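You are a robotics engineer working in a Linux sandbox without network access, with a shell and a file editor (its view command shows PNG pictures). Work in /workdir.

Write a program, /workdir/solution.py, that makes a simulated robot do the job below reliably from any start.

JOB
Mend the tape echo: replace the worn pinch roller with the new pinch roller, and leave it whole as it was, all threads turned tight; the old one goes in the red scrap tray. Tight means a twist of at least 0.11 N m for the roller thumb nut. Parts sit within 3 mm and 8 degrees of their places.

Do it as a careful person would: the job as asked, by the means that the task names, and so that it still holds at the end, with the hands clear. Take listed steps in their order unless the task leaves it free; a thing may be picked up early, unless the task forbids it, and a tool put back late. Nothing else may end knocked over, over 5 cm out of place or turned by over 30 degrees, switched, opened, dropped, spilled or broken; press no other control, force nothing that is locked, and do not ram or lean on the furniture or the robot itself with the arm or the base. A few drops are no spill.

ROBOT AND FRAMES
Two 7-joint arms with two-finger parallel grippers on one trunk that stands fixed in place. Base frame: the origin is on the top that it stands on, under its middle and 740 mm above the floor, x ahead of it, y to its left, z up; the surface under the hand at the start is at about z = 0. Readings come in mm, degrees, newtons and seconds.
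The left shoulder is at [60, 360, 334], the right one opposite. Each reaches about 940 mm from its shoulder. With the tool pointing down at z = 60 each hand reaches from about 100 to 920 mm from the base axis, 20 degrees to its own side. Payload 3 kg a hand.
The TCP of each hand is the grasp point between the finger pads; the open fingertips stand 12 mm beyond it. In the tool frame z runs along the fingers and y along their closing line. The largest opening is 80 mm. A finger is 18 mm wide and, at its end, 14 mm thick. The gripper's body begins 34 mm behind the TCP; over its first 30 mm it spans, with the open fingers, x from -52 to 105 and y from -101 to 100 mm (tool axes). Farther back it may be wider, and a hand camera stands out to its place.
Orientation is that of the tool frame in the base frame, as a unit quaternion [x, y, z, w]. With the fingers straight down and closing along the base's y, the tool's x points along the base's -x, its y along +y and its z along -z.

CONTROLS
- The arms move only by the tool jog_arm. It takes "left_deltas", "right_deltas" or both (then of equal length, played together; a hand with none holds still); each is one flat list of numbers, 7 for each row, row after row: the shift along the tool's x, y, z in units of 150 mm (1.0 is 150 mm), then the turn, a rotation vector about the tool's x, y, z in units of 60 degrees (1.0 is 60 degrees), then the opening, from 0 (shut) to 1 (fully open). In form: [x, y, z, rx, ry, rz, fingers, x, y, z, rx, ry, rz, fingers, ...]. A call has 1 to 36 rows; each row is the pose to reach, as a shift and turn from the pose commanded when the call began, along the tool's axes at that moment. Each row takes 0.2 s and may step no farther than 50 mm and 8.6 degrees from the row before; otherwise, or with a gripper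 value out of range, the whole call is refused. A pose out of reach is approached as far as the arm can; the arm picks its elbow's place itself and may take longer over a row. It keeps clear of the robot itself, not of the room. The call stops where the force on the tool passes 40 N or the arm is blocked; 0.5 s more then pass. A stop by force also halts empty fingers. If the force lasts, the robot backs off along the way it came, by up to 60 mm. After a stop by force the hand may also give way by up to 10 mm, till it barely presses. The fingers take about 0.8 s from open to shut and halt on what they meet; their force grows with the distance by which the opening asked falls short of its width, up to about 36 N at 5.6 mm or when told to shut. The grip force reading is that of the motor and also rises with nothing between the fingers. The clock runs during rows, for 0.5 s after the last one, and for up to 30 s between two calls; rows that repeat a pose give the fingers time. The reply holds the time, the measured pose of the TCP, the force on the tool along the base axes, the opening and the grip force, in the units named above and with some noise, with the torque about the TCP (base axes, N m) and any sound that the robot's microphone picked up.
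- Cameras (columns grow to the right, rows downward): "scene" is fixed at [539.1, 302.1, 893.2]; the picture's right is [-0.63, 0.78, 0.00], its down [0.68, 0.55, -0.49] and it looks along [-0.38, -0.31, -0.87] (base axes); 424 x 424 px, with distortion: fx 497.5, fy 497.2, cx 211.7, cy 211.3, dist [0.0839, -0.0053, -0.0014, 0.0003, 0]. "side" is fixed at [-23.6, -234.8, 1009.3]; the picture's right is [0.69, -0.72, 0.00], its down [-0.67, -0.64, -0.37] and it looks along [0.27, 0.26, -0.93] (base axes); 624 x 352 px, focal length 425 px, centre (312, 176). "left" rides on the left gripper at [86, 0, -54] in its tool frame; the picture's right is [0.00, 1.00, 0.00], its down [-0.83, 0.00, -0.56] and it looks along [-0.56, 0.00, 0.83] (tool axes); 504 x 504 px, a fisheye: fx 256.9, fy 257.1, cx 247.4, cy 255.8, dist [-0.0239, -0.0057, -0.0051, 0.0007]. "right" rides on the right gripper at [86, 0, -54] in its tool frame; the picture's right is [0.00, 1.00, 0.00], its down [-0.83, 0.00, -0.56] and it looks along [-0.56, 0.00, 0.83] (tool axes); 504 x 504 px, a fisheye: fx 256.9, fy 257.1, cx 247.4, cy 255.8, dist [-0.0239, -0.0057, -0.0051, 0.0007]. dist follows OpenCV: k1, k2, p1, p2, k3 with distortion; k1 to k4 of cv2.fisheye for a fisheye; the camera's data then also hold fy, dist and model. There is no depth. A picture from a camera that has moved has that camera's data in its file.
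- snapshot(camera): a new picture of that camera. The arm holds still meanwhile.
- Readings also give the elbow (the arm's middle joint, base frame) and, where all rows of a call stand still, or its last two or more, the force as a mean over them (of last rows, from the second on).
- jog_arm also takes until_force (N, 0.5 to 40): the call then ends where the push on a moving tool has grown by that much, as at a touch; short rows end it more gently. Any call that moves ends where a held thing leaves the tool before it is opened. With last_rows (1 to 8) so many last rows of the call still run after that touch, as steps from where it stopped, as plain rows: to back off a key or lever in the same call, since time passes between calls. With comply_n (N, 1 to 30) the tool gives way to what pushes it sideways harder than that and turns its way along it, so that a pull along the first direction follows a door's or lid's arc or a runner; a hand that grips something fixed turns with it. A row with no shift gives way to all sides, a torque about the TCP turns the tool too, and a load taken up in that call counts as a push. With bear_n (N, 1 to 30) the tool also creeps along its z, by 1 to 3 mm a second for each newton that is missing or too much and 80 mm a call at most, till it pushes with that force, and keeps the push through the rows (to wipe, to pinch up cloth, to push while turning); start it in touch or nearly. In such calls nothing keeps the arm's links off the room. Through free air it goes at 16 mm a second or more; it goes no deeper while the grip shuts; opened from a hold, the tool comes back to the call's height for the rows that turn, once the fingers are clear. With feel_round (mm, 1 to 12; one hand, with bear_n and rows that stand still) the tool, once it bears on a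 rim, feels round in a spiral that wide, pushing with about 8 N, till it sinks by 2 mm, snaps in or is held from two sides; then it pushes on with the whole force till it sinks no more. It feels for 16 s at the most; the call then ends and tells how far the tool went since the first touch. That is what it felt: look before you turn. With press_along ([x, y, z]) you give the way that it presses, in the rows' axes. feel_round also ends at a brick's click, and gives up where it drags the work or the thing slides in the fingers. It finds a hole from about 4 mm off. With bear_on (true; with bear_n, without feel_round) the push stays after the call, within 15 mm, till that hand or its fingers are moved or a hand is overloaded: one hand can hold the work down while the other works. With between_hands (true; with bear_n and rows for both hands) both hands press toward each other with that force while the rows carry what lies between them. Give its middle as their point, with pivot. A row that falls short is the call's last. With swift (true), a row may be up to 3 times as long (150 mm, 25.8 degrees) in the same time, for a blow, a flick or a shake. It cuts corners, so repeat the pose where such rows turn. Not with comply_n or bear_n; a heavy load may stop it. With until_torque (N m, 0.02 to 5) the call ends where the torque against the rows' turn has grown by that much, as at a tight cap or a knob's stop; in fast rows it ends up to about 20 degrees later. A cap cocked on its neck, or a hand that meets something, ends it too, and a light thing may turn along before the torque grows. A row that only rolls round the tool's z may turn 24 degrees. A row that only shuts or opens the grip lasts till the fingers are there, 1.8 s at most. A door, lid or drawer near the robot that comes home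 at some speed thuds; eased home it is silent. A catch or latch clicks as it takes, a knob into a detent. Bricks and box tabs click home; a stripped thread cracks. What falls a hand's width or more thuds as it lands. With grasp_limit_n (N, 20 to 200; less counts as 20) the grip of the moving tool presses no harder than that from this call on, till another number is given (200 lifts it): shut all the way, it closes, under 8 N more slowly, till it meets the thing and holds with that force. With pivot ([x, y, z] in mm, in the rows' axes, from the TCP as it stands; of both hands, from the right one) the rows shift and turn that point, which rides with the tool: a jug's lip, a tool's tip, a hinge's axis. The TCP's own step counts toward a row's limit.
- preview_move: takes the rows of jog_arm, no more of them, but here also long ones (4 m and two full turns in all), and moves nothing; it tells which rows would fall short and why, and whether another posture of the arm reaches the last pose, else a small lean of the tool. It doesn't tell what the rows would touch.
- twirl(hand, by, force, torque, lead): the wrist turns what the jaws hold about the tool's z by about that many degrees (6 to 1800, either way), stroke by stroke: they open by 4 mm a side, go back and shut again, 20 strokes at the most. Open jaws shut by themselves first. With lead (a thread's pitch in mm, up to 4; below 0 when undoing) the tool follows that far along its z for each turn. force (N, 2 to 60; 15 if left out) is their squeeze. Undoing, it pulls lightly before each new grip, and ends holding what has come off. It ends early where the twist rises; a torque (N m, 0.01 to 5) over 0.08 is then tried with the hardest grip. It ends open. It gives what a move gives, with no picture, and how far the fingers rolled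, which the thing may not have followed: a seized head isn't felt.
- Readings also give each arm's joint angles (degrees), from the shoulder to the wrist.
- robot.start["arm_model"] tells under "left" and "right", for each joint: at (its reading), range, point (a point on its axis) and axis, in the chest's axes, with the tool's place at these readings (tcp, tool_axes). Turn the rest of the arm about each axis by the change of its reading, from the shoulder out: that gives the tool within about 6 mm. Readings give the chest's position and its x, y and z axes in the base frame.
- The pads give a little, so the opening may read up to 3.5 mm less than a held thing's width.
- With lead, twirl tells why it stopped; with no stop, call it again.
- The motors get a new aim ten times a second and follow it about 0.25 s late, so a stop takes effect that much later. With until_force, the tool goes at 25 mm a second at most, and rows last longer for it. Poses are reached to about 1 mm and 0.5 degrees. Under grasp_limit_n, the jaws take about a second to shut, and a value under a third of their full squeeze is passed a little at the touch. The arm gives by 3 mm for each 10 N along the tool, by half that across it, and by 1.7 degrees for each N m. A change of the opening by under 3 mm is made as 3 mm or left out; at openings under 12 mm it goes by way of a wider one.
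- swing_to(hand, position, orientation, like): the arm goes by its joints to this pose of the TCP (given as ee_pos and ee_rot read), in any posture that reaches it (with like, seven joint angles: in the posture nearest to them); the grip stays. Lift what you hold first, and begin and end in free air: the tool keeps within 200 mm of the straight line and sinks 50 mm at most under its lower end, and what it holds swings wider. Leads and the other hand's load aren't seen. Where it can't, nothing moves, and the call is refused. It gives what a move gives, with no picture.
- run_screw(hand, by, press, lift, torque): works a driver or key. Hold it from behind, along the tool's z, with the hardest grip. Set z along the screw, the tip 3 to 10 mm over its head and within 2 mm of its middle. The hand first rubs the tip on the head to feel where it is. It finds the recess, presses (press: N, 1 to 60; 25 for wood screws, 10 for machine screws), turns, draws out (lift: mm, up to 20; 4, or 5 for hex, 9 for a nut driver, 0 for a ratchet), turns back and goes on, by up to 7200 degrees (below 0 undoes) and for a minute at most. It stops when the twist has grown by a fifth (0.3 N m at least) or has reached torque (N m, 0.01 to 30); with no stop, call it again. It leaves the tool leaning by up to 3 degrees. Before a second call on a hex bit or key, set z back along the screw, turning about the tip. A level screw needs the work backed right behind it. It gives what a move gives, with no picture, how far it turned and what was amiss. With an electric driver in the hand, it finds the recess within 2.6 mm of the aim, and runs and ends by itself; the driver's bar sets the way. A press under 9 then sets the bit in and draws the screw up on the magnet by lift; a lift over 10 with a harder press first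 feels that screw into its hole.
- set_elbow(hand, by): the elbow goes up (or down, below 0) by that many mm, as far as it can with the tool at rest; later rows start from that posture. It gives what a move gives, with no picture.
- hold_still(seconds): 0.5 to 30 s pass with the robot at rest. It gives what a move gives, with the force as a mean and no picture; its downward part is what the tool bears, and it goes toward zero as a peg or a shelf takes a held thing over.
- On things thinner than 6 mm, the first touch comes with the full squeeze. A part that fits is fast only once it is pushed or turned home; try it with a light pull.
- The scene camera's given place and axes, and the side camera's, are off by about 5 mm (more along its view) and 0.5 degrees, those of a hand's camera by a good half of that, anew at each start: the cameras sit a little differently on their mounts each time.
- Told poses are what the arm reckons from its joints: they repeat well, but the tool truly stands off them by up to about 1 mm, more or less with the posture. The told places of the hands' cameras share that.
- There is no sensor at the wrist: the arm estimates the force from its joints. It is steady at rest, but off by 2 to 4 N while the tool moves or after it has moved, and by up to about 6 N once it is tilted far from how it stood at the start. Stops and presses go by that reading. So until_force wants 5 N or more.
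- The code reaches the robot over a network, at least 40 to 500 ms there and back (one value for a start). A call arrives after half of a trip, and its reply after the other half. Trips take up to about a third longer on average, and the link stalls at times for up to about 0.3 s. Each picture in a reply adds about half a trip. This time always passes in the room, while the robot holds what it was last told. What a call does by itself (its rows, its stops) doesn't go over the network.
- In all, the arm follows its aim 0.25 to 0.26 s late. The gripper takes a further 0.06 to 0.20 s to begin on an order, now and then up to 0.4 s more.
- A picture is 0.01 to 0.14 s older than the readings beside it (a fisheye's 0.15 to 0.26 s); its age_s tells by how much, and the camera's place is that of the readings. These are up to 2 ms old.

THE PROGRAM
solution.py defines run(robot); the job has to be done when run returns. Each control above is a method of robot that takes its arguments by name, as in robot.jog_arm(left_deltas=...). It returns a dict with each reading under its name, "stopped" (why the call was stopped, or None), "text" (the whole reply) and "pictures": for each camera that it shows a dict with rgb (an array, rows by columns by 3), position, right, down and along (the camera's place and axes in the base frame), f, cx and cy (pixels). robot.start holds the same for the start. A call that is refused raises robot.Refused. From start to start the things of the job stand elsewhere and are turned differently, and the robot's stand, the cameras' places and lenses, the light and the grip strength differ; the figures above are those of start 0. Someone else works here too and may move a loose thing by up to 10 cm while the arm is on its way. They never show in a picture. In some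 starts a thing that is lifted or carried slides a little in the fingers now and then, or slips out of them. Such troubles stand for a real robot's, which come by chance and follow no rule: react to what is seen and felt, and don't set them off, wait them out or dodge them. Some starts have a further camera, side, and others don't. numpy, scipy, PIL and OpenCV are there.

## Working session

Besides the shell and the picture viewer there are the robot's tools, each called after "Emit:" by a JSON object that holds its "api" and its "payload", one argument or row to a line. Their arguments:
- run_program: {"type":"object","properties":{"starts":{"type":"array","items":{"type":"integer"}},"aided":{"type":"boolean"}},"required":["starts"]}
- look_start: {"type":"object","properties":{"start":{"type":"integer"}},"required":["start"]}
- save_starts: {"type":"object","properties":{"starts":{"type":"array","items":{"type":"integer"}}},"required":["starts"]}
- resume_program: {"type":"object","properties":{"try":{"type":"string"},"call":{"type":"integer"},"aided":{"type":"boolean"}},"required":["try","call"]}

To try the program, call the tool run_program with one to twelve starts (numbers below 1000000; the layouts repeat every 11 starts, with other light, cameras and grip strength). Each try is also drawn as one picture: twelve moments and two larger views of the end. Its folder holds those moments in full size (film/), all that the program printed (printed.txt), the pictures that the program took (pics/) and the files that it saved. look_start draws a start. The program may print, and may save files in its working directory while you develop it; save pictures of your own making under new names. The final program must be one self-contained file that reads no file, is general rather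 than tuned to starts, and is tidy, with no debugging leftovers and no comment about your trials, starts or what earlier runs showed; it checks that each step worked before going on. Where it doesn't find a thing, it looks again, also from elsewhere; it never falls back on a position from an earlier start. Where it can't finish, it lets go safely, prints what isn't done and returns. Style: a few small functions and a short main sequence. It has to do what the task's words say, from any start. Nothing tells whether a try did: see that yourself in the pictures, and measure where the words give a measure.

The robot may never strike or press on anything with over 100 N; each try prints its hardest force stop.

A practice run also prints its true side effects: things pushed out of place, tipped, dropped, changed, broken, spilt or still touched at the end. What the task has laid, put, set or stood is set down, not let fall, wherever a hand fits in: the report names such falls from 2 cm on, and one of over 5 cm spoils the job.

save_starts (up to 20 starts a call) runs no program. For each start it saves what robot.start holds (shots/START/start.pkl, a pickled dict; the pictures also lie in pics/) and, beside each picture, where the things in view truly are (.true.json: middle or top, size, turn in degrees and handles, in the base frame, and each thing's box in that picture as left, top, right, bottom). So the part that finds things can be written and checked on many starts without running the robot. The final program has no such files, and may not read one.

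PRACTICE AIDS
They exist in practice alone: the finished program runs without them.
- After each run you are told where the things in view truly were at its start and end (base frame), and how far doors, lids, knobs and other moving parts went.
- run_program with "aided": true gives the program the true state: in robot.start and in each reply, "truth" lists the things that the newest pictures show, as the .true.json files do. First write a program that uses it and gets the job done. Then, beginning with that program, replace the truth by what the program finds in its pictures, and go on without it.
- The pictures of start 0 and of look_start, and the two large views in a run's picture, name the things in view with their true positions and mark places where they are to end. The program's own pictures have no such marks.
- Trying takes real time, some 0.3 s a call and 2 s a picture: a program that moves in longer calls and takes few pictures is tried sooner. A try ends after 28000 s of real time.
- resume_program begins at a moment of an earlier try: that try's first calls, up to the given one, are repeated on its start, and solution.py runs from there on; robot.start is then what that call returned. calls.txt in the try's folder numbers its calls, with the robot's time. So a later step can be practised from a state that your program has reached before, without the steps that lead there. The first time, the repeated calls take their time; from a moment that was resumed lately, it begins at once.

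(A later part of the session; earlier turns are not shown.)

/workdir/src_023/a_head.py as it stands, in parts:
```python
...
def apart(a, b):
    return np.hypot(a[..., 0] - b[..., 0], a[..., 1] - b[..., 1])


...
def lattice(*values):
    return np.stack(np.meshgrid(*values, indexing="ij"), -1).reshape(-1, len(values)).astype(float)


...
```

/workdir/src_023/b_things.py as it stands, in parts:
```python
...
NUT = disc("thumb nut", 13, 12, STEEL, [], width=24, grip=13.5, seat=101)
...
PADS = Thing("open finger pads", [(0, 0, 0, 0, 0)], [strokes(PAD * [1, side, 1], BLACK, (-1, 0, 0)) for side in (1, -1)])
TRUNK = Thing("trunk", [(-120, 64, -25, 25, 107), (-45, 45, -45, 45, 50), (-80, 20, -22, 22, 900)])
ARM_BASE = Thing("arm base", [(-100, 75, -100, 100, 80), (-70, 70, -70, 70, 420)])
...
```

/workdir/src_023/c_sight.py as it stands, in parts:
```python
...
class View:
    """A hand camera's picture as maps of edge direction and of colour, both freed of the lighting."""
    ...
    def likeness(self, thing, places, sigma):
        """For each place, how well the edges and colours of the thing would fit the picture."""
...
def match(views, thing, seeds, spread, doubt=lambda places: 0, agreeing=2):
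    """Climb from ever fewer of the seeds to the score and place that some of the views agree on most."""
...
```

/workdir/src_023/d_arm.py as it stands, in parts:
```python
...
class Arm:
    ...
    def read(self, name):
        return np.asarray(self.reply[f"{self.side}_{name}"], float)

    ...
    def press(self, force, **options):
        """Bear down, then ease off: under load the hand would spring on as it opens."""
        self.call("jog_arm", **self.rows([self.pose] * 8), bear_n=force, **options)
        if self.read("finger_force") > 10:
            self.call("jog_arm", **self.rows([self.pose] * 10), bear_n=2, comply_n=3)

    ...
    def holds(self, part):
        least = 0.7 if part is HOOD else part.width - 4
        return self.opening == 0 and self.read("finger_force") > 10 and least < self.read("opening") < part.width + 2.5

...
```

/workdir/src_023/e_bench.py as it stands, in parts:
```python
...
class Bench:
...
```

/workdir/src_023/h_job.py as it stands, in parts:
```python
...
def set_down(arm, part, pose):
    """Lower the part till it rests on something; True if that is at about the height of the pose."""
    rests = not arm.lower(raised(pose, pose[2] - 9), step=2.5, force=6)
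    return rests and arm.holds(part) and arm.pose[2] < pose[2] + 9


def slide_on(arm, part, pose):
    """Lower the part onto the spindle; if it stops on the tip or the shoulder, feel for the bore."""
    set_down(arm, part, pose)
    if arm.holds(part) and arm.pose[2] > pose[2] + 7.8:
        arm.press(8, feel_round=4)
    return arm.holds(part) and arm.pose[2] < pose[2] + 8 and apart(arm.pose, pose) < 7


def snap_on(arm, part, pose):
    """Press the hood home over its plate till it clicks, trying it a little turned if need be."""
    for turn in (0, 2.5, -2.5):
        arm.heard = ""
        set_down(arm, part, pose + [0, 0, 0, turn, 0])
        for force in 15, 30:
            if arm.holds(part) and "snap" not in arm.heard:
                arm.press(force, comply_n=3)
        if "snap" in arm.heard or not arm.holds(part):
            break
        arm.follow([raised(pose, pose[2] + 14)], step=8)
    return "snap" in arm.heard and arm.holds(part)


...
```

View /workdir/tmp/v124.png

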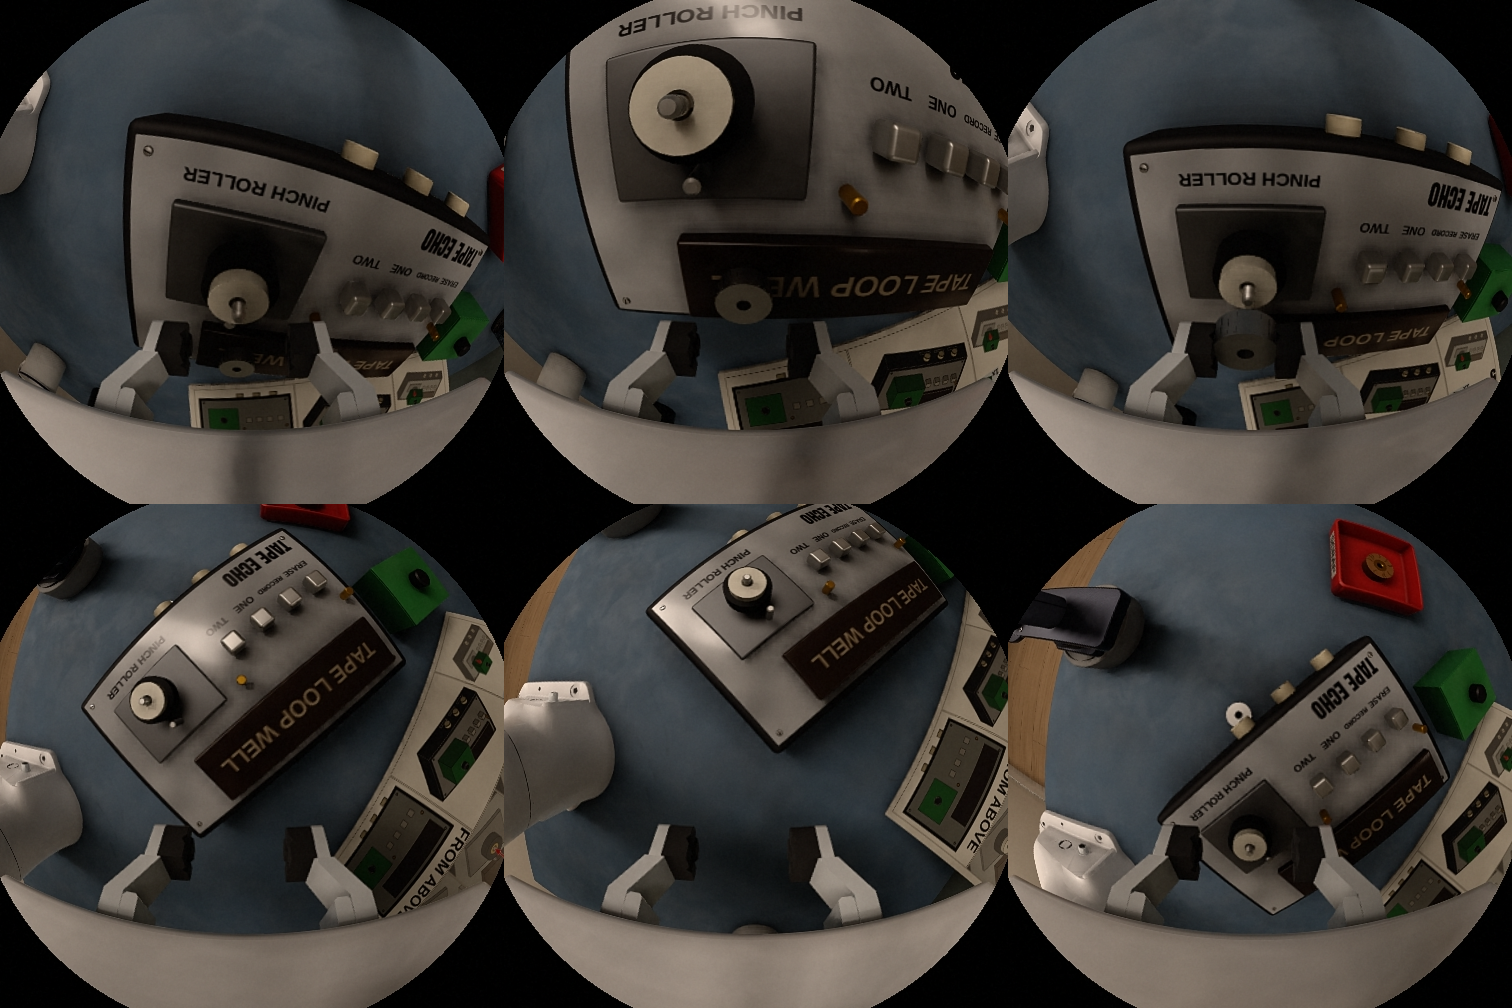

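```bash
cd /workdir && cat > tmp/probe.py <<'E'

def run(robot):
    r = robot.start
    def show(tag, r):
        print(tag, r['time'], r['left_ee_pos'], 'op', r['left_opening'], 'g', r['left_finger_force'], 'F', r['left_wrist_force'], r.get('fingers rolled'), r['stopped'])
        for t in r.get('truth') or []:
            if 'nut' in t['name'] or 'washer' in t['name'] or 'new' in t['name']: print('     ', t['name'], t['centre'], t['yaw'], t['tilt'], t['foot_top_z'])
    show('start', r)
    r = robot.snapshot(camera='left'); show('snap', r)
    for i in range(3):
        r = robot.twirl(hand='left', by=300, lead=1.0, force=20, torque=0.16); show('twirl', r)
        r = robot.snapshot(camera='left'); show('snap', r)
E
cp tmp/probe.py solution.py; grep -h "slide_on\|screw_tight" runs/024_start124/log.txt | tail -22 | cut -c1-300
```

```text
158 t448 put>slide_on>set_down>lower jog_a l {'left_deltas': 22, 'until_force': 6} [ 235.6 -142.6   90. ] y132.5 p-0.0 op 36.5 g 42.3 F [-0.9, -1.6, 0.5] q [  48   23   21  130  -17   29 -145]  stopped in row 21 (left hand): the force on the tool changed by as much as was asked; the commanded pose n
159 t449 put>slide_on>set_down>lower jog_a l {'left_deltas': 4, 'until_force': 6} [ 235.6 -142.5   90. ] y132.5 p-0.0 op 36.5 g 41.5 F [-0.8, -1.5, 0.3] q [  48   23   21  130  -17   29 -145]  stopped in row 3 (left hand): the force on the tool changed by as much as was asked; the commanded pose now
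177 t469 put>slide_on>set_down>lower jog_a l {'left_deltas': 17, 'until_force': 6} [ 235.1 -143.1  113.1] y163.8 p-0.2 op 26.5 g 42.1 F [0.9, -1.2, -2.0] q [  49   20   21  131  -14   31 -116]  stopped in row 12 (left hand): the force on the tool changed by as much as was asked; the commanded pose n
178 t471 put>slide_on>set_down>lower jog_a l {'left_deltas': 7, 'until_force': 6} [ 235.4 -142.7  105.9] y163.7 p-0.0 op 26.5 g 41.4 F [1.7, -3.8, -0.4] q [  49   21   20  131  -14   31 -116]  stopped in row 6 (left hand): the force on the tool changed by as much as was asked; the commanded pose now
196 t490 put>slide_on>set_down>lower jog_a l {'left_deltas': 13, 'until_force': 6} [ 235.9 -143.3  120.2] y152.0 p0.2 op 23.4 g 42.3 F [-0.1, -0.2, 1.1] q [  46   19   24  130  -14   33 -127]  stopped in row 9 (left hand): the force on the tool changed by as much as was asked; the commanded pose now
197 t491 put>slide_on>set_down>lower jog_a l {'left_deltas': 6, 'until_force': 6} [ 235.9 -143.3  120.2] y152.0 p-0.0 op 23.4 g 41.7 F [0.1, 0.0, 1.2] q [  46   19   24  131  -14   32 -127]  stopped in row 3 (left hand): the force on the tool changed by as much as was asked; the commanded pose now l
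198 t554 deliver>put>screw_tight>tighten twirl l {'by': 1800, 'lead': 1.0, 'force': 20, 'torque': 0.16} [ 236.2 -143.7  116.3] y61.8 p0.6 op 36.7 g 0.1 F [-1.0, 0.8, -0.2] q [   9   37   61  127  -49   45 -194] {'fingers rolled': 990.0} 
199 t555 put>screw_tight>tighten>grip jog_a l {'left_deltas': 2} [ 236.2 -143.7  116.3] y61.8 p0.6 op 36.7 g 0.1 F [-1.0, 0.8, -0.2] q [   9   37   61  127  -49   45 -194]  
200 t556 deliver>put>screw_tight>tighten jog_a l {'left_deltas': 1} [ 236.4 -143.6  117.2] y61.8 p0.7 op 36.7 g 0.0 F [-0.9, 1.0, -1.0] q [   9   37   61  127  -49   45 -194]  
201 t619 deliver>put>screw_tight>tighten twirl l {'by': 1800, 'lead': 1.0, 'force': 20, 'torque': 0.16} [ 236.4 -143.7  114.8] y61.6 p1.0 op 37.6 g 0.1 F [-0.1, -1.3, -2.6] q [   8   40   63  127  -53   47 -192] {'fingers rolled': 900.0} 
202 t620 put>screw_tight>tighten>grip jog_a l {'left_deltas': 2} [ 236.4 -143.7  114.8] y61.6 p1.1 op 37.6 g 0.1 F [-0.4, -1.7, -2.3] q [   8   40   63  126  -53   48 -192]  
203 t621 deliver>put>screw_tight>tighten jog_a l {'left_deltas': 1} [ 236.2 -143.7  117.3] y61.6 p1.1 op 37.6 g 0.1 F [-0.4, -1.9, -2.9] q [   7   40   64  126  -53   48 -192]  
204 t657 deliver>put>screw_tight>tighten twirl l {'by': 1800, 'lead': 1.0, 'force': 20, 'torque': 0.16} [ 236.2 -143.8  116.8] y-158.9 p-0.9 op 37.6 g 0.1 F [-0.3, -1.1, -3.2] q [ 27  25  42 129 -30  37 -67] {'fingers rolled': 274.0} the twist at the wrist rose to the torque asked for
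205 t658 put>screw_tight>tighten>grip jog_a l {'left_deltas': 2} [ 236.  -143.7  116.8] y-158.9 p-1.1 op 37.6 g 0.0 F [-0.2, -1.2, -3.0] q [ 27  25  42 129 -30  36 -66]  
206 t659 deliver>put>screw_tight>tighten jog_a l {'left_deltas': 1} [ 236.4 -143.4  117.8] y-158.9 p-0.7 op 37.6 g 0.0 F [-0.5, -1.0, -3.2] q [ 27  25  42 129 -30  36 -67]  
207 t672 deliver>put>screw_tight>tighten twirl l {'by': 40, 'lead': 1.0, 'force': 20, 'torque': 0.16} [ 236.1 -143.6  117.4] y-162.5 p-0.7 op 37.6 g 0.1 F [-1.3, -1.3, -1.9] q [ 26  25  43 129 -31  36 -70] {'fingers rolled': 1.0} the twist at the wrist rose to the torque asked for
208 t673 put>screw_tight>tighten>grip jog_a l {'left_deltas': 2} [ 236.1 -143.5  117.4] y-162.5 p-0.7 op 37.6 g 0.0 F [-1.3, -1.2, -1.9] q [ 26  25  43 129 -31  36 -70]  
209 t673 deliver>put>screw_tight>tighten jog_a l {'left_deltas': 1} [ 236.1 -143.5  117.4] y-162.5 p-0.7 op 37.6 g 0.0 F [-1.3, -1.3, -2.0] q [ 26  25  43 129 -31  36 -70]  
```

Emit:
{"api": "resume_program", "payload": {
  "try": "023_start124",
  "call": 189,
  "aided": true
}}

```text
start 124: the program crashed; ended at 475 s after 1 calls; force stops 0; side effects: echo nut is still touched; picture: runs/025_start124/film.png
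truly, at the start (base frame, mm): tape echo middle [288.0, -97.0, 55.0], turned -119.0 degrees; new pinch roller middle [431.0, -325.0, 8.0], turned -70.0 degrees; green roller hood middle [243.0, -146.0, 101.0], turned -119.0 degrees; red scrap tray inside top [278.0, 183.0, 4.0], turned -74.0 degrees; tape echo leaflet middle [599.0, -102.0, 133.0], turned -96.0 degrees; enamel mug middle [400.0, -600.0, 40.0], turned -102.0 degrees; red scrap tray middle [278.0, 183.0, 18.0], turned -74.0 degrees; pen pot middle [560.0, 320.0, 49.0], turned -71.0 degrees; duct tape middle [570.0, -530.0, 24.0], turned -105.0 degrees
truly, at the end (base frame, mm): tape echo middle [288.0, -97.0, 55.0], turned -119.0 degrees; new pinch roller middle [237.0, -143.0, 84.0], turned -82.0 degrees; white roller washer middle [237.0, -144.0, 96.0], turned -116.0 degrees; roller thumb nut middle [240.0, -144.0, 116.0], turned -118.0 degrees; green roller hood middle [431.0, 80.0, 38.0], turned -119.0 degrees; worn pinch roller middle [283.0, 185.0, 12.0], turned -111.0 degrees; red scrap tray inside top [278.0, 184.0, 4.0], turned -74.0 degrees; red scrap tray middle [278.0, 184.0, 18.0], turned -74.0 degrees; tape echo leaflet middle [599.0, -102.0, 133.0], turned -96.0 degrees
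start 474.5 [235.8, -142.2, 122.0] op 23.4 g 42.5 F [-0.7, -0.1, 0.4] None stopped in row 3 (left hand): the force on the tool changed by as much as was asked; the commanded pose now lies on the row's line, as far along as the tool got
      new pinch roller [237.0, -143.0, 84.0] -82.0 0 [76.0, 92.0]
Traceback (most recent call last):
  File "solution.py", line 9, in run
    r = robot.snapshot(camera='left'); show('snap', r)
                                       ~~~~^^^^^^^^^^^
  File "solution.py", line 5, in show
    print(tag, r['time'], r['left_ee_pos'], 'op', r['left_opening'], 'g', r['left_finger_force'], 'F', r['left_wrist_force'], r.get('fingers rolled'), r['stopped'])
               ~^^^^^^^^
KeyError: 'time'
```

```bash
cd /workdir && cat > tmp/probe.py <<'E'

def show(tag, r, robot):
    print(tag, r['time'], r['left_ee_pos'], 'op', r['left_opening'], 'g', r['left_finger_force'], 'F', r['left_wrist_force'], r.get('fingers rolled'), r['stopped'])
    r = robot.snapshot(camera='left')
    for t in r.get('truth') or []:
        if 'nut' in t['name'] or 'washer' in t['name'] or t['name'] == 'tape echo': print('     ', t['name'], t['centre'], t['yaw'], t['tilt'], t['foot_top_z'])
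def run(robot):
    show('start', robot.start, robot)
    still = [0.0] * 7
    show('feel', robot.jog_arm(left_deltas=still * 8, bear_n=8, feel_round=4), robot)
    show('ease', robot.jog_arm(left_deltas=still * 10, bear_n=2, comply_n=3), robot)
    show('twirl', robot.twirl(hand='left', by=400, lead=1.0, force=20, torque=0.16), robot)
E
cp tmp/probe.py solution.py; cat tmp/stops.py; python tmp/stops.py "02[24]_*" | cut -c1-250 | tail -30
```

```text
import glob,re,sys
from collections import defaultdict
out=defaultdict(list)
for f in sorted(glob.glob('/workdir/runs/%s/log.txt'%sys.argv[1])):
    part=None; cur=None
    for l in open(f):
        m=re.match(r'\s+LEG (\w+ ?\w*?) (aside|tray|seat)',l)
        if m: part=m[1]; cur=None
        if 'slide_on' in l and 'jog_a' in l:
            z=float(re.search(r'\} \[\s*\S+\s+\S+\s+(\S+?)\s*\]',l)[1])
            if cur is None: cur=[f.split('/')[-2][:3]+'/'+f.split('start')[-1].split('/')[0]]; out[part].append(cur)
            cur.append(('P' if 'feel_round' in l else 'e' if 'bear_n' in l else '')+'%.1f'%z)
for p,v in out.items():
    print(p,len(v))
    print('  '+' | '.join(' '.join(c) for c in v))
new roller 10
  022/106 90.1 90.1 | 022/107 89.9 | 022/109 90.0 90.0 | 022/110 89.9 89.9 | 022/111 90.5 90.4 | 022/112 116.2 115.2 P90.0 e90.3 | 022/113 122.0 122.0 P88.2 e88.2 | 022/114 89.6 89.5 | 022/115 121.5 121.5 P89.3 e89.3 | 024/124 90.0 90.0
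washer 10
  022/106 106.8 106.8 | 022/107 113.7 | 022/109 105.5 105.6 | 022/110 106.5 106.5 | 022/111 106.6 | 022/112 122.1 113.9 | 022/113 106.2 106.2 | 022/114 106.2 106.1 | 022/115 122.9 122.7 P106.1 e106.1 | 024/124 113.1 105.9
thumb nut 13
  022/106 113.1 | 022/106 119.9 119.9 | 022/107 120.7 120.6 | 022/109 114.0 114.0 | 022/109 120.7 120.6 | 022/110 113.7 113.5 | 022/111 113.8 113.8 | 022/111 120.5 120.5 | 022/112 122.4 120.4 | 022/113 120.7 120.7 | 022/114 120.6 120.6 | 022/115 119.
```

Emit:
{"api": "resume_program", "payload": {
  "try": "023_start124",
  "call": 189,
  "aided": true
}}

```text
start 124: the program ran to its end; ended at 505 s after 7 calls; force stops 0; side effects: none; picture: runs/026_start124/film.png
truly, at the start (base frame, mm): tape echo middle [288.0, -97.0, 55.0], turned -119.0 degrees; new pinch roller middle [431.0, -325.0, 8.0], turned -70.0 degrees; green roller hood middle [243.0, -146.0, 101.0], turned -119.0 degrees; red scrap tray inside top [278.0, 183.0, 4.0], turned -74.0 degrees; tape echo leaflet middle [599.0, -102.0, 133.0], turned -96.0 degrees; enamel mug middle [400.0, -600.0, 40.0], turned -102.0 degrees; red scrap tray middle [278.0, 183.0, 18.0], turned -74.0 degrees; pen pot middle [560.0, 320.0, 49.0], turned -71.0 degrees; duct tape middle [570.0, -530.0, 24.0], turned -105.0 degrees
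truly, at the end (base frame, mm): tape echo middle [288.0, -97.0, 55.0], turned -119.0 degrees; new pinch roller middle [238.0, -144.0, 84.0], turned -82.0 degrees; white roller washer middle [238.0, -144.0, 96.0], turned -116.0 degrees; roller thumb nut middle [238.0, -144.0, 112.0], turned -159.0 degrees; green roller hood middle [431.0, 80.0, 38.0], turned -119.0 degrees; worn pinch roller middle [283.0, 185.0, 12.0], turned -111.0 degrees; red scrap tray inside top [278.0, 184.0, 4.0], turned -74.0 degrees; red scrap tray middle [278.0, 184.0, 18.0], turned -74.0 degrees; tape echo leaflet middle [599.0, -102.0, 133.0], turned -96.0 degrees
start 474.5 [235.8, -142.2, 122.0] op 23.4 g 42.5 F [-0.7, -0.1, 0.4] None stopped in row 3 (left hand): the force on the tool changed by as much as was asked; the commanded pose now lies on the row's line, as far along as the tool got
      tape echo [288.0, -97.0, 55.0] -119.0 0 [0.0, 110.0]
      white roller washer [237.0, -144.0, 96.0] -116.0 0 [92.0, 100.0]
      roller thumb nut [240.0, -144.0, 116.0] -118.0 3 [109.0, 122.0]
feel 481.6 [232.3, -141.8, 119.2] op 23.2 g 41.6 F [-1.0, -0.2, 0.6] None stopped in row 8 (left hand): it sank and bears again, or is held from two sides; the commanded pose is now the measured one
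      tape echo [288.0, -97.0, 55.0] -119.0 0 [0.0, 110.0]
      white roller washer [238.0, -144.0, 96.0] -116.0 0 [92.0, 100.0]
      roller thumb nut [238.0, -144.0, 113.0] -118.0 0 [107.0, 119.0]
ease 484.2 [232.3, -141.8, 119.2] op 23.2 g 42.6 F [-1.1, 0.6, 2.9] None None
      tape echo [288.0, -97.0, 55.0] -119.0 0 [0.0, 110.0]
      white roller washer [238.0, -144.0, 96.0] -116.0 0 [92.0, 100.0]
      roller thumb nut [238.0, -144.0, 113.0] -118.0 0 [107.0, 119.0]
twirl 504.5 [236.5, -143.9, 118.0] op 36.7 g 0.0 F [0.3, -0.7, -2.6] 400.0 None
      tape echo [288.0, -97.0, 55.0] -119.0 0 [0.0, 110.0]
      white roller washer [238.0, -144.0, 96.0] -116.0 0 [92.0, 100.0]
      roller thumb nut [238.0, -144.0, 112.0] -159.0 0 [106.0, 118.0]
```

Emit:
{"api": "resume_program", "payload": {
  "try": "024_start124",
  "call": 197,
  "aided": true
}}

```text
start 124: the program ran to its end; ended at 527 s after 7 calls; force stops 1, the hardest at 40 N; side effects: none; picture: runs/027_start124/film.png
truly, at the start (base frame, mm): tape echo middle [288.0, -97.0, 55.0], turned -119.0 degrees; new pinch roller middle [431.0, -325.0, 8.0], turned -70.0 degrees; green roller hood middle [243.0, -146.0, 101.0], turned -119.0 degrees; red scrap tray inside top [278.0, 183.0, 4.0], turned -74.0 degrees; tape echo leaflet middle [599.0, -102.0, 133.0], turned -96.0 degrees; enamel mug middle [400.0, -600.0, 40.0], turned -102.0 degrees; red scrap tray middle [278.0, 183.0, 18.0], turned -74.0 degrees; pen pot middle [560.0, 320.0, 49.0], turned -71.0 degrees; duct tape middle [570.0, -530.0, 24.0], turned -105.0 degrees
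truly, at the end (base frame, mm): tape echo middle [288.0, -97.0, 55.0], turned -119.0 degrees; new pinch roller middle [237.0, -143.0, 84.0], turned 8.0 degrees; white roller washer middle [237.0, -143.0, 96.0], turned -118.0 degrees; roller thumb nut middle [237.0, -144.0, 112.0], turned -158.0 degrees; green roller hood middle [431.0, 80.0, 38.0], turned -119.0 degrees; worn pinch roller middle [280.0, 179.0, 12.0], turned -118.0 degrees; red scrap tray inside top [279.0, 184.0, 4.0], turned -74.0 degrees; red scrap tray middle [279.0, 184.0, 18.0], turned -74.0 degrees; tape echo leaflet middle [599.0, -102.0, 133.0], turned -96.0 degrees
start 491.0 [235.9, -143.3, 120.2] op 23.4 g 42.5 F [0.1, 0.0, 1.2] None stopped in row 3 (left hand): the force on the tool changed by as much as was asked; the commanded pose now lies on the row's line, as far along as the tool got
      tape echo [288.0, -97.0, 55.0] -119.0 0 [0.0, 110.0]
      white roller washer [237.0, -143.0, 96.0] -118.0 0 [92.0, 100.0]
      roller thumb nut [237.0, -144.0, 113.0] -118.0 0 [107.0, 119.0]
feel 494.7 [235.9, -143.2, 120.2] op 23.4 g 41.6 F [0.0, -1.0, 1.2] None stopped in row 8 (left hand): it sank and bears again, or is held from two sides; the commanded pose is now the measured one
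      tape echo [288.0, -97.0, 55.0] -119.0 0 [0.0, 110.0]
      white roller washer [237.0, -143.0, 96.0] -118.0 0 [92.0, 100.0]
      roller thumb nut [237.0, -144.0, 113.0] -118.0 0 [107.0, 119.0]
ease 497.4 [235.9, -143.2, 120.2] op 23.4 g 41.6 F [0.1, -0.9, 1.0] None None
      tape echo [288.0, -97.0, 55.0] -119.0 0 [0.0, 110.0]
      white roller washer [237.0, -143.0, 96.0] -118.0 0 [92.0, 100.0]
      roller thumb nut [237.0, -144.0, 113.0] -118.0 0 [107.0, 119.0]
twirl 526.5 [236.1, -143.8, 119.0] op 37.6 g 0.1 F [-0.3, -0.3, -2.0] 400.0 None
      tape echo [288.0, -97.0, 55.0] -119.0 0 [0.0, 110.0]
      white roller washer [237.0, -143.0, 96.0] -118.0 0 [92.0, 100.0]
      roller thumb nut [237.0, -144.0, 112.0] -158.0 0 [106.0, 118.0]
```

```bash
cd /workdir && grep -h "feel_round" runs/*/log.txt | sed 's/.*\]  *\({[^}]*}\)\{0,1\} *//' | cut -c1-170 | sed 's/row [0-9]*/row N/; s/(left hand)//; s/(right hand)//' | sort | uniq -c | sort -rn | head; grep -n "feel_round" runs/01[5-9]_*/log.txt runs/02*/log.txt | grep -v "it sank" | cut -c1-330 | head
```

```text
     74 stopped in row N : it sank and bears again, or is held from two sides; the commanded pose is now the measured one
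      9 
      1 stopped in row N : the force on the tool passed its limit at 74 N (the readings are from after the stop); the commanded pose is 
      1 stopped in row N : the force on the tool passed its limit at 54 N (the readings are from after the stop); the commanded pose is n
      1 stopped in row N : the force on the tool passed its limit at 40 N (the readings are from after the stop); the commanded pose is n
runs/019_start96/log.txt:234:154 t480 deliver>put>slide_on>press jog_a l {'left_deltas': 8, 'bear_n': 8, 'feel_round': 4} [224.6 -30.6 106.7] y-4.4 p-0.1 op 26.4 g 33.0 F [1.2, 0.4, -2.4] q [  4  13  58 151 -27  25  82]  stopped in row 7 (left hand): the force on the tool passed its limit at 40 N (the readings are from after the
```

```bash
cd /workdir && cat tmp/e6.py; cat tmp/cases.py | head -70; cat runs/023_start124/pics/245_left.json
```

```text
import sys; sys.path[:0]=['/workdir','/workdir/tmp']
from lib2 import *
for _f in ('e_bench','f_find'): exec(open(f'/workdir/src/{_f}.py').read())
TH["tape echo"]=MACHINE; DEBUG=int(os.environ.get("D",0))
C=pickle.load(open('/workdir/tmp/cases.pkl','rb'))
def pick():
    out=[];seen={}
    for i,c in enumerate(C):
        if len(c['recs'])<2: continue
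        k=(c['run'],c['name'],tuple(np.round(np.array(c['t']['centre'])/(45 if c['name']=='hood' else 8))),c['t']['tilt']//5)
        if k not in seen: seen[k]=1; out.append(i)
    return out
def mkbench(c):
    b=Bench.__new__(Bench); b.places={TH[k]:v.copy() for k,v in c['places'].items()}; b.misses=[]
    b.fixtures=[(TRUNK,np.zeros(6))]+[(ARM_BASE,np.r_[60,s*360,0,0,0,0.]) for s in(1,-1)]
    return b
def judge(c,p):
    th,t=TH[c['name']],c['t']; tilt=min(t['tilt'],180-t['tilt']) if th.round else t['tilt']
    l=np.degrees(np.arccos(np.clip(attitude(p).apply(UP)[2],-1,1))); l=min(l,180-l) if th.round else l
    e=middle(th,p)-t['centre']
    return (np.abs(e).max()<5 and abs(l-tilt)<13),e,l
def one(i):
    c=C[i]; th=TH[c['name']]; b=mkbench(c); V=[view(r) for r in c['recs']]; t0=time.process_time(); s=''
    for n in NS:
        if n>len(V): continue
        sc,p=best_guess(b,V[:n],th); ok,e,l=judge(c,p)
        s+=' | %d: %s %.2f l%3.0f e%3.0f'%(n,'ok' if ok else 'XX',sc,l,np.abs(e).max())
    return '%3d %s %-6s t%3d z%3.0f d%3.0f'%(i,c['run'][-2:],c['name'][:6],c['t']['tilt'],c['t']['centre'][2],apart(b.places[th],np.array(c['t']['centre'])))+s+' %.0fs'%(time.process_time()-t0)
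if __name__=='__main__':
    NS=[int(x) for x in sys.argv[1].split(',')]
    ids=[int(x) for x in sys.argv[3:]] or [i for i in pick() if (C[i]['name']=='hood')==(sys.argv[2]=='hood') or sys.argv[2]=='all']
    from multiprocessing import Pool
    cv2.setNumThreads(1)
    with Pool(2) as P:
        for l in P.imap(one,ids): print(l,flush=True)
import sys; sys.path[:0]=['/workdir','/workdir/tmp']
import pickle,numpy as np,re
I=pickle.load(open('/workdir/tmp/index.pkl','rb'))
cases=[];cur=None
for r in I:
    n=r['note']
    if n and n[0]=='search' and len(n)>4 and any('views_round' in w for w in r['who']):
        key=(r['run'],n[1],tuple(np.round(n[2],2)))
        if cur is None or cur['key']!=key: cur=dict(key=key,run=r['run'],name=n[1],places=n[4],recs=[]); cases.append(cur)
        cur['recs'].append(r)
    else: cur=None
out=[];seen={}
for c in cases:
    T=[r['T'][c['name']] for r in c['recs'] if c['name'] in r['T']]
    if not T or c['name']=='tape echo': continue
    c['t']=T[-1]; k=(c['run'],c['name'],tuple(np.round(np.array(T[-1]['centre'])/8)))
    seen[k]=seen.get(k,0)+1
    if seen[k]<=2: out.append(c)
pickle.dump(out,open('/workdir/tmp/cases.pkl','wb'))
from collections import Counter
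print(len(cases),len(out),Counter((c['name'],len(c['recs'])) for c in out))
for i,c in enumerate(out):
    if c['name']=='hood' and c['t']['tilt']>3: print(i,c['run'],c['t'],[r['f'][-7:-4] for r in c['recs']])
{"position": [195.7, -26.1, 280.5], "right": [0.9424, 0.3343, 0.0017], "down": [0.3237, -0.9134, 0.2468], "along": [0.0841, -0.2321, -0.9691], "f": 256.9, "cx": 247.4, "cy": 255.8, "fy": 257.1, "dist": [-0.0239, -0.0057, -0.0051, 0.0007], "model": "fisheye", "age_s": 0.205}
```

```bash
cd /workdir && grep -n "feel_round" runs/*/log.txt | grep -v "it sank" | cut -c1-300; grep -n -B3 -A3 "feel_round.*passed its limit at [57]4" runs/*/log.txt | cut -c1-300; cat tmp/lib2.py
```

```text
runs/010_start22/log.txt:344:257 t724 _run_module_as_main>_run_code>bring>slide_on jog_a l {'left_deltas': 5, 'bear_n': 8, 'feel_round': 4} [ 179.9 -138.7  138. ] y178.4 p-0.2 op 21.4 g 31.4 F [8.5, 11.3, 7.8] q [ 23  21  52 133 -29  37 -85] {'the left tool went since the first touch': [-1.2, -1.7, 
runs/010_start23/log.txt:359:273 t703 _run_module_as_main>_run_code>bring>slide_on jog_a r {'right_deltas': 5, 'bear_n': 8, 'feel_round': 4} [249.9 -43.2 137.8] y6.1 p0.1 op 21.1 g 43.7 F [-5.5, -1.0, 3.8] q [  0 -14  64 161  26  28  34] {'the right tool went since the first touch': [1.8, -0.1, -0.9
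runs/010_start27/log.txt:325:246 t695 _run_module_as_main>_run_code>bring>slide_on jog_a l {'left_deltas': 5, 'bear_n': 8, 'feel_round': 4} [204.8 -99.4 136.8] y-89.5 p0.2 op 21.1 g 38.1 F [-1.6, -0.4, 4.3] q [ 20  14  51 141 -21  32  -2] {'the left tool went since the first touch': [0.4, 1.5, -0.9]
runs/010_start28/log.txt:344:257 t750 _run_module_as_main>_run_code>bring>slide_on jog_a l {'left_deltas': 5, 'bear_n': 8, 'feel_round': 4} [188.7 -48.1 137.3] y175.1 p0.7 op 21.5 g 31.9 F [-6.9, 4.6, 10.3] q [ -39   -4  113  151   10   28 -120] {'the left tool went since the first touch': [1.7, 0.3
runs/010_start30/log.txt:342:260 t741 _run_module_as_main>_run_code>bring>slide_on jog_a l {'left_deltas': 5, 'bear_n': 8, 'feel_round': 4} [230.  -30.6 137.2] y179.0 p-0.1 op 21.0 g 45.2 F [-0.2, -0.3, 3.9] q [-18  12  81 151 -25  30 -97] {'the left tool went since the first touch': [-0.7, 0.4, -0.
runs/010_start31/log.txt:370:275 t760 _run_module_as_main>_run_code>bring>slide_on jog_a l {'left_deltas': 5, 'bear_n': 8, 'feel_round': 4} [ 279.9 -214.3  138.1] y-177.9 p-0.2 op 21.3 g 42.8 F [-2.5, -1.9, 10.9] q [  9  58  71 108 -63  65 -73] {'the left tool went since the first touch': [2.2, 1.2,
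runs/012_start34/log.txt:216:163 t410 put>slide_on>press jog_a r {'right_deltas': 8, 'bear_n': 8, 'feel_round': 4} [243.1 -44.6 104.7] y27.5 p-0.3 op 26.8 g 38.1 F [-0.6, 0.8, 0.5] q [ -1  -1  62 162   4  19  30] {'the right tool went since the first touch': [0.8, -0.2, -1.0]} stopped in row 8 (righ
runs/012_start39/log.txt:215:162 t446 put>slide_on>press jog_a l {'left_deltas': 8, 'bear_n': 8, 'feel_round': 4} [182.1 -46.5 104.5] y-24.4 p0.1 op 25.2 g 37.4 F [0.4, 0.6, 0.5] q [ 19  11  50 151 -22  23  65] {'the left tool went since the first touch': [0.8, 0.3, -0.4]} stopped in row 8 (left han
runs/012_start40/log.txt:238:179 t477 put>slide_on>press jog_a l {'left_deltas': 8, 'bear_n': 8, 'feel_round': 4} [ 279.1 -310.3  119.6] y0.2 p0.1 op 23.5 g 29.6 F [8.1, 3.6, 7.0] q [66 42  7 89 -6 50 76] {'the left tool went since the first touch': [2.0, 0.0, -1.1]} 
runs/012_start45/log.txt:209:159 t467 put>slide_on>press jog_a r {'right_deltas': 8, 'bear_n': 8, 'feel_round': 4} [242.5 -45.5  88.8] y39.8 p-0.1 op 37.2 g 42.0 F [1.9, 5.3, 2.9] q [  6   5  51 162 -13  16  29] {'the right tool went since the first touch': [0.7, -1.0, -33.1]} 
runs/013_start54/log.txt:262:173 t455 put>slide_on>press jog_a l {'left_deltas': 8, 'bear_n': 8, 'feel_round': 4} [ 290.3 -166.7  131.6] y-165.6 p-0.2 op 35.7 g 34.0 F [1.9, 1.0, 8.7] q [ 54  22  12 122  -8  36 -94] {'the left tool went since the first touch': [1.5, 0.0, -2.2]} 
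runs/019_start96/log.txt:234:154 t480 deliver>put>slide_on>press jog_a l {'left_deltas': 8, 'bear_n': 8, 'feel_round': 4} [224.6 -30.6 106.7] y-4.4 p-0.1 op 26.4 g 33.0 F [1.2, 0.4, -2.4] q [  4  13  58 151 -27  25  82]  stopped in row 7 (left hand): the force on the tool passed its limit at 40 N (t
runs/012_start34/log.txt-213-      T washer [241.0, -45.0, 128.0] yaw -78.0 tilt 0 [124.0, 132.0]
runs/012_start34/log.txt-214-162 t401 put>slide_on>travel>lower jog_a r {'right_deltas': 1, 'until_force': 12} [241.7 -44.8 135.5] y28.1 p-0.1 op 26.8 g 38.2 F [-0.2, 0.1, -0.4] q [ 10 -12  56 162  22  26  16]  
runs/012_start34/log.txt-215-      T washer [242.0, -45.0, 126.0] yaw -78.0 tilt 0 [122.0, 130.0]
runs/012_start34/log.txt:216:163 t410 put>slide_on>press jog_a r {'right_deltas': 8, 'bear_n': 8, 'feel_round': 4} [243.1 -44.6 104.7] y27.5 p-0.3 op 26.8 g 38.1 F [-0.6, 0.8, 0.5] q [ -1  -1  62 162   4  19  30] {'the right tool went since the first touch': [0.8, -0.2, -1.0]} stopped in row 8 (righ
runs/012_start34/log.txt-217-      T new roller [243.0, -46.0, 84.0] yaw 53.0 tilt 0 [76.0, 92.0]
runs/012_start34/log.txt-218-      T washer [243.0, -45.0, 96.0] yaw -76.0 tilt 0 [92.0, 100.0]
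runs/012_start34/log.txt-219-164 preview {'right_deltas': 9} ok
--
runs/012_start39/log.txt-212-      T washer [180.0, -47.0, 129.0] yaw -107.0 tilt 1 [125.0, 133.0]
runs/012_start39/log.txt-213-161 t440 put>slide_on>travel>lower jog_a l {'left_deltas': 1, 'until_force': 12} [181.  -47.1 135.5] y-24.2 p-0.0 op 26.0 g 37.1 F [0.2, 1.4, 0.5] q [ 13   3  60 152  -5  27  53]  
runs/012_start39/log.txt-214-      T washer [181.0, -47.0, 126.0] yaw -107.0 tilt 1 [122.0, 130.0]
runs/012_start39/log.txt:215:162 t446 put>slide_on>press jog_a l {'left_deltas': 8, 'bear_n': 8, 'feel_round': 4} [182.1 -46.5 104.5] y-24.4 p0.1 op 25.2 g 37.4 F [0.4, 0.6, 0.5] q [ 19  11  50 151 -22  23  65] {'the left tool went since the first touch': [0.8, 0.3, -0.4]} stopped in row 8 (left han
runs/012_start39/log.txt-216-      T new roller [181.0, -46.0, 84.0] yaw -173.0 tilt 0 [76.0, 92.0]
runs/012_start39/log.txt-217-      T washer [181.0, -46.0, 96.0] yaw -113.0 tilt 0 [92.0, 100.0]
runs/012_start39/log.txt-218-163 preview {'left_deltas': 9} ok
import sys,os,pickle,time; sys.path[:0]=['/workdir','/workdir/tmp']
import viz
for _f in ('a_head','b_things','c_sight'): exec(open(f'/workdir/src/{_f}.py').read())
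np.set_printoptions(precision=2,suppress=True,linewidth=220)
I=pickle.load(open('/workdir/tmp/index.pkl','rb'))
TH={t.name:t for t in (HOOD,NUT,WASHER,WORN,NEW,TRAY,LEAFLET)}; TH['echo']=MACHINE
def handframe(r): return Rotation.from_quat(r['last']['ee_rot'])
def getcal():
    f='/workdir/tmp/cal_c.pkl'
    cal=pickle.load(open(f,'rb')) if os.path.exists(f) else {}
    for r in I:
        k=r['run'],r['side']
        if k not in cal and r['last'] and r['last']['opening']>79:
            R=handframe(r); H=(R*Rotation.from_euler('y',180,degrees=True)).as_matrix()
            p=viz.rec(r['f'])['pic']; tcp=np.array(r['last']['ee_pos'])
            q={**p,'position':(np.array(p['position'])-tcp)@H,**{k:np.array(p[k])@H for k in('right','down','along')}}
            s,b=match([View(q,np.zeros(3))],PADS,lattice(*[np.arange(-9,10,1.5)]*3,[0],[0],[0]),[1.5,1.5,1.5,0,0,0])
            cal[k]=(R.inv().apply(-H@b[:3]),s)
    pickle.dump(cal,open(f,'wb')); return cal
CAL=getcal()
def view(r):
    p=viz.rec(r['f'])['pic']; k=r['run'],r['side']
    if k not in CAL: k=[q for q in CAL if q[0][3:]==k[0][3:] and q[1]==k[1]][0]
    v=View(p,handframe(r).apply(CAL[k][0])); v.rgb=p['rgb']; return v
def draw(v,th,place,zoom=2,im=None,col=(255,0,0)):
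    if im is None: im=cv2.resize(viz.gain(v.rgb,.55),None,fx=zoom,fy=zoom,interpolation=cv2.INTER_CUBIC)
    h,sk=th.height,th.sketch; R=attitude(place).as_matrix(); mid=place[:3]+[0,0,h/2]; loc=sk[:,:2]-[0,0,h/2]; eye=(v.eye-mid)@R
    seen=((eye-loc[:,0])*sk[:,3]).sum(1)>0; seen|=((eye-loc[:,0])*sk[:,4]).sum(1)>0
    px=(v.pixels(loc[seen]@R.T+mid)+.5)*zoom-.5
    for a,c in px: cv2.line(im,tuple((a*8).astype(int)),tuple((((a+c)/2)*8).astype(int)),col,1,cv2.LINE_AA,3)
    return im
def tplace(T,name):
    t=T[name]
    if name=='tray': return np.array([*t['top'][:2],0,t['yaw'],0,0.])
    p=np.array([*t['centre'][:2],t['centre'][2]-TH[name].height/2 if t['tilt']>3 else t['foot_top_z'][0],t['yaw']+90,0,0.])
    if name=='echo': return beside(p,-22,-65,0)
    if name=='leaflet': return beside(p,-96,0,0)
    return p
def surveys():
    out={}
    for r in I:
        if r['who'] and 'survey' in r['who'][-1] and r['note'] is None and r['run'][:3]!='011': out.setdefault(r['run'],[]).append(r)
    return out
```

```bash
cd /workdir && python - <<'E'
p='src/h_job.py'; s=open(p).read()
old=s[s.index('def slide_on'):s.index('def snap_on')]
new='''def slide_on(arm, part, pose):
    """Lower the part onto the spindle; if it stops short of its seat, feel for the bore."""
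    set_down(arm, part, pose)
    if arm.holds(part) and arm.pose[2] > pose[2] + 3:
        arm.press(8, feel_round=4)
    return arm.holds(part) and arm.pose[2] < pose[2] + 7 and apart(arm.pose, pose) < 7


'''
open(p,'w').write(s.replace(old,new))
E
cat > tmp/lib3.py <<'E'
# pictures of a try of the final build (png + json)
import sys,os,json,glob,time
for _f in ('a_head','b_things','c_sight','e_bench','f_find'): exec(open(f'/workdir/src/{_f}.py').read())
np.set_printoptions(precision=2,suppress=True,linewidth=220)
def load(f):
    d=json.load(open(f[:-3]+'json')); d={k:np.array(v) if isinstance(v,list) else v for k,v in d.items()}
    d['rgb']=cv2.imread(f)[...,::-1].copy(); d['side']=f.split('_')[-1][:-4]; return d
def hand(d):
    cam=np.array([[0,1,0],[-.83,0,-.56],[-.56,0,.83]]); R=Rotation.from_matrix(np.array([d['right'],d['down'],d['along']]).T@cam)
    return R,d['position']-R.apply([86,0,-54])
class Run:
    def __init__(s,name):
        s.f={int(os.path.basename(f)[:3]):f for f in sorted(glob.glob(f'/workdir/runs/{name}/pics/*.png')) if not os.path.basename(f).startswith('000')}
        s.cal={}
        for n in sorted(s.f)[:2]:
            d=load(s.f[n]); R,tcp=hand(d); tcp=np.r_[tcp,0,0,0]
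            _,seen=match([View(d,np.zeros(3))],PADS,tcp+lattice(*[np.arange(-9,10,1.5)]*3,[0],[0],[0]),[1.5,1.5,1.5,0,0,0])
            s.cal[d['side']]=R.inv().apply((tcp-seen)[:3])
    def view(s,n):
        d=load(s.f[n]); v=View(d,hand(d)[0].apply(s.cal[d['side']])); v.rgb=d['rgb']; v.tcp=hand(d)[1]; return v
def mkbench(places):
    b=Bench.__new__(Bench); b.places={k:np.array(v,float) for k,v in places.items()}; b.misses=[]
    b.fixtures=[(TRUNK,np.zeros(6))]+[(ARM_BASE,np.r_[60,s*360,0,0,0,0.]) for s in(1,-1)]
    return b
E
cat > tmp/e13.py <<'E'
exec(open('/workdir/tmp/lib3.py').read())
r=Run('023_start124'); print(r.cal)
span=range(-12,13,2)
for n in (69,201):
    v=r.view(n); known=np.array([316,-168,72,0,0,0.])
    print(n,'tcp',v.tcp,match([v],NUT,known+lattice(span,span,[0],[0],[0],[0]),[1.5,1.5,0,0,0,0]))
v=r.view(207); print('held',v.tcp,match([v],NUT,np.r_[v.tcp-[0,0,13.5],0,0,0]+lattice(span,span,[0],[0],[0],[0]),[1.5,1.5,0,0,0,0]))
true=np.array([191,-53,0,0,0,0.])
out=[]
for n in sorted(r.f):
    if n>=236:
        v=r.view(n); s=v.likeness(NUT,true+lattice(range(-3,4),range(-3,4),[0],[0],[0],[0]),0.5).max(); out.append('%d:%.2f'%(n,s))
print(' '.join(out))
E
OMP_NUM_THREADS=1 python tmp/e13.py
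```

```text
{'left': array([-3.31,  3.83, -0.69]), 'right': array([-4.42,  2.79,  3.82])}
69 tcp [ 316.73 -170.04  112.51] (np.float64(0.8677722536865549), array([ 318.82, -170.75,   72.  ,    0.  ,    0.  ,    0.  ]))
201 tcp [ 317.41 -170.16  112.88] (np.float64(0.8849199374976637), array([ 318.29, -170.71,   72.  ,    0.  ,    0.  ,    0.  ]))
held [ 237.42 -143.47  139.34] (np.float64(0.7313998323000165), array([ 237.62, -143.76,  125.84,    0.  ,    0.  ,    0.  ]))
236:0.30 241:0.41 245:0.89 253:0.82 257:0.33 266:0.63 277:0.38 281:0.66 285:0.44 290:0.80 297:0.70 306:0.75 316:0.29 321:0.39 325:0.86 333:0.88 338:0.38 343:0.34 353:0.66 358:0.35 362:0.28 370:0.33 374:0.30 378:0.61 382:0.46 387:0.81 392:0.82 396:0.32 400:0.60 404:0.25 408:0.90 416:0.73 420:0.25 429:0.32 433:0.31 437:0.63 441:0.45 445:0.81 451:0.34 461:0.24 465:0.57 469:0.37 474:0.23 484:0.25 488:0.61 492:0.34 497:0.75 502:0.21 512:0.25 516:0.61 520:0.48 524:0.82 532:0.77 540:0.42 545:0.53 550:0.33 555:0.19 561:0.40 566:0.00 570:0.35 574:0.68 578:0.45 582:0.80 589:0.81 594:0.39 598:0.25 606:0.66 613:0.13 617:0.23 621:0.57 625:0.41 629:0.83 636:0.81 641:0.34 645:0.24 649:0.72 658:0.86 668:0.25 672:0.65 676:0.36 680:0.74 685:0.09 689:0.37 693:0.64 697:0.33 702:0.88 709:0.78 714:0.84 719:0.86 729:0.84 733:0.28 737:0.65 743:0.40
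```

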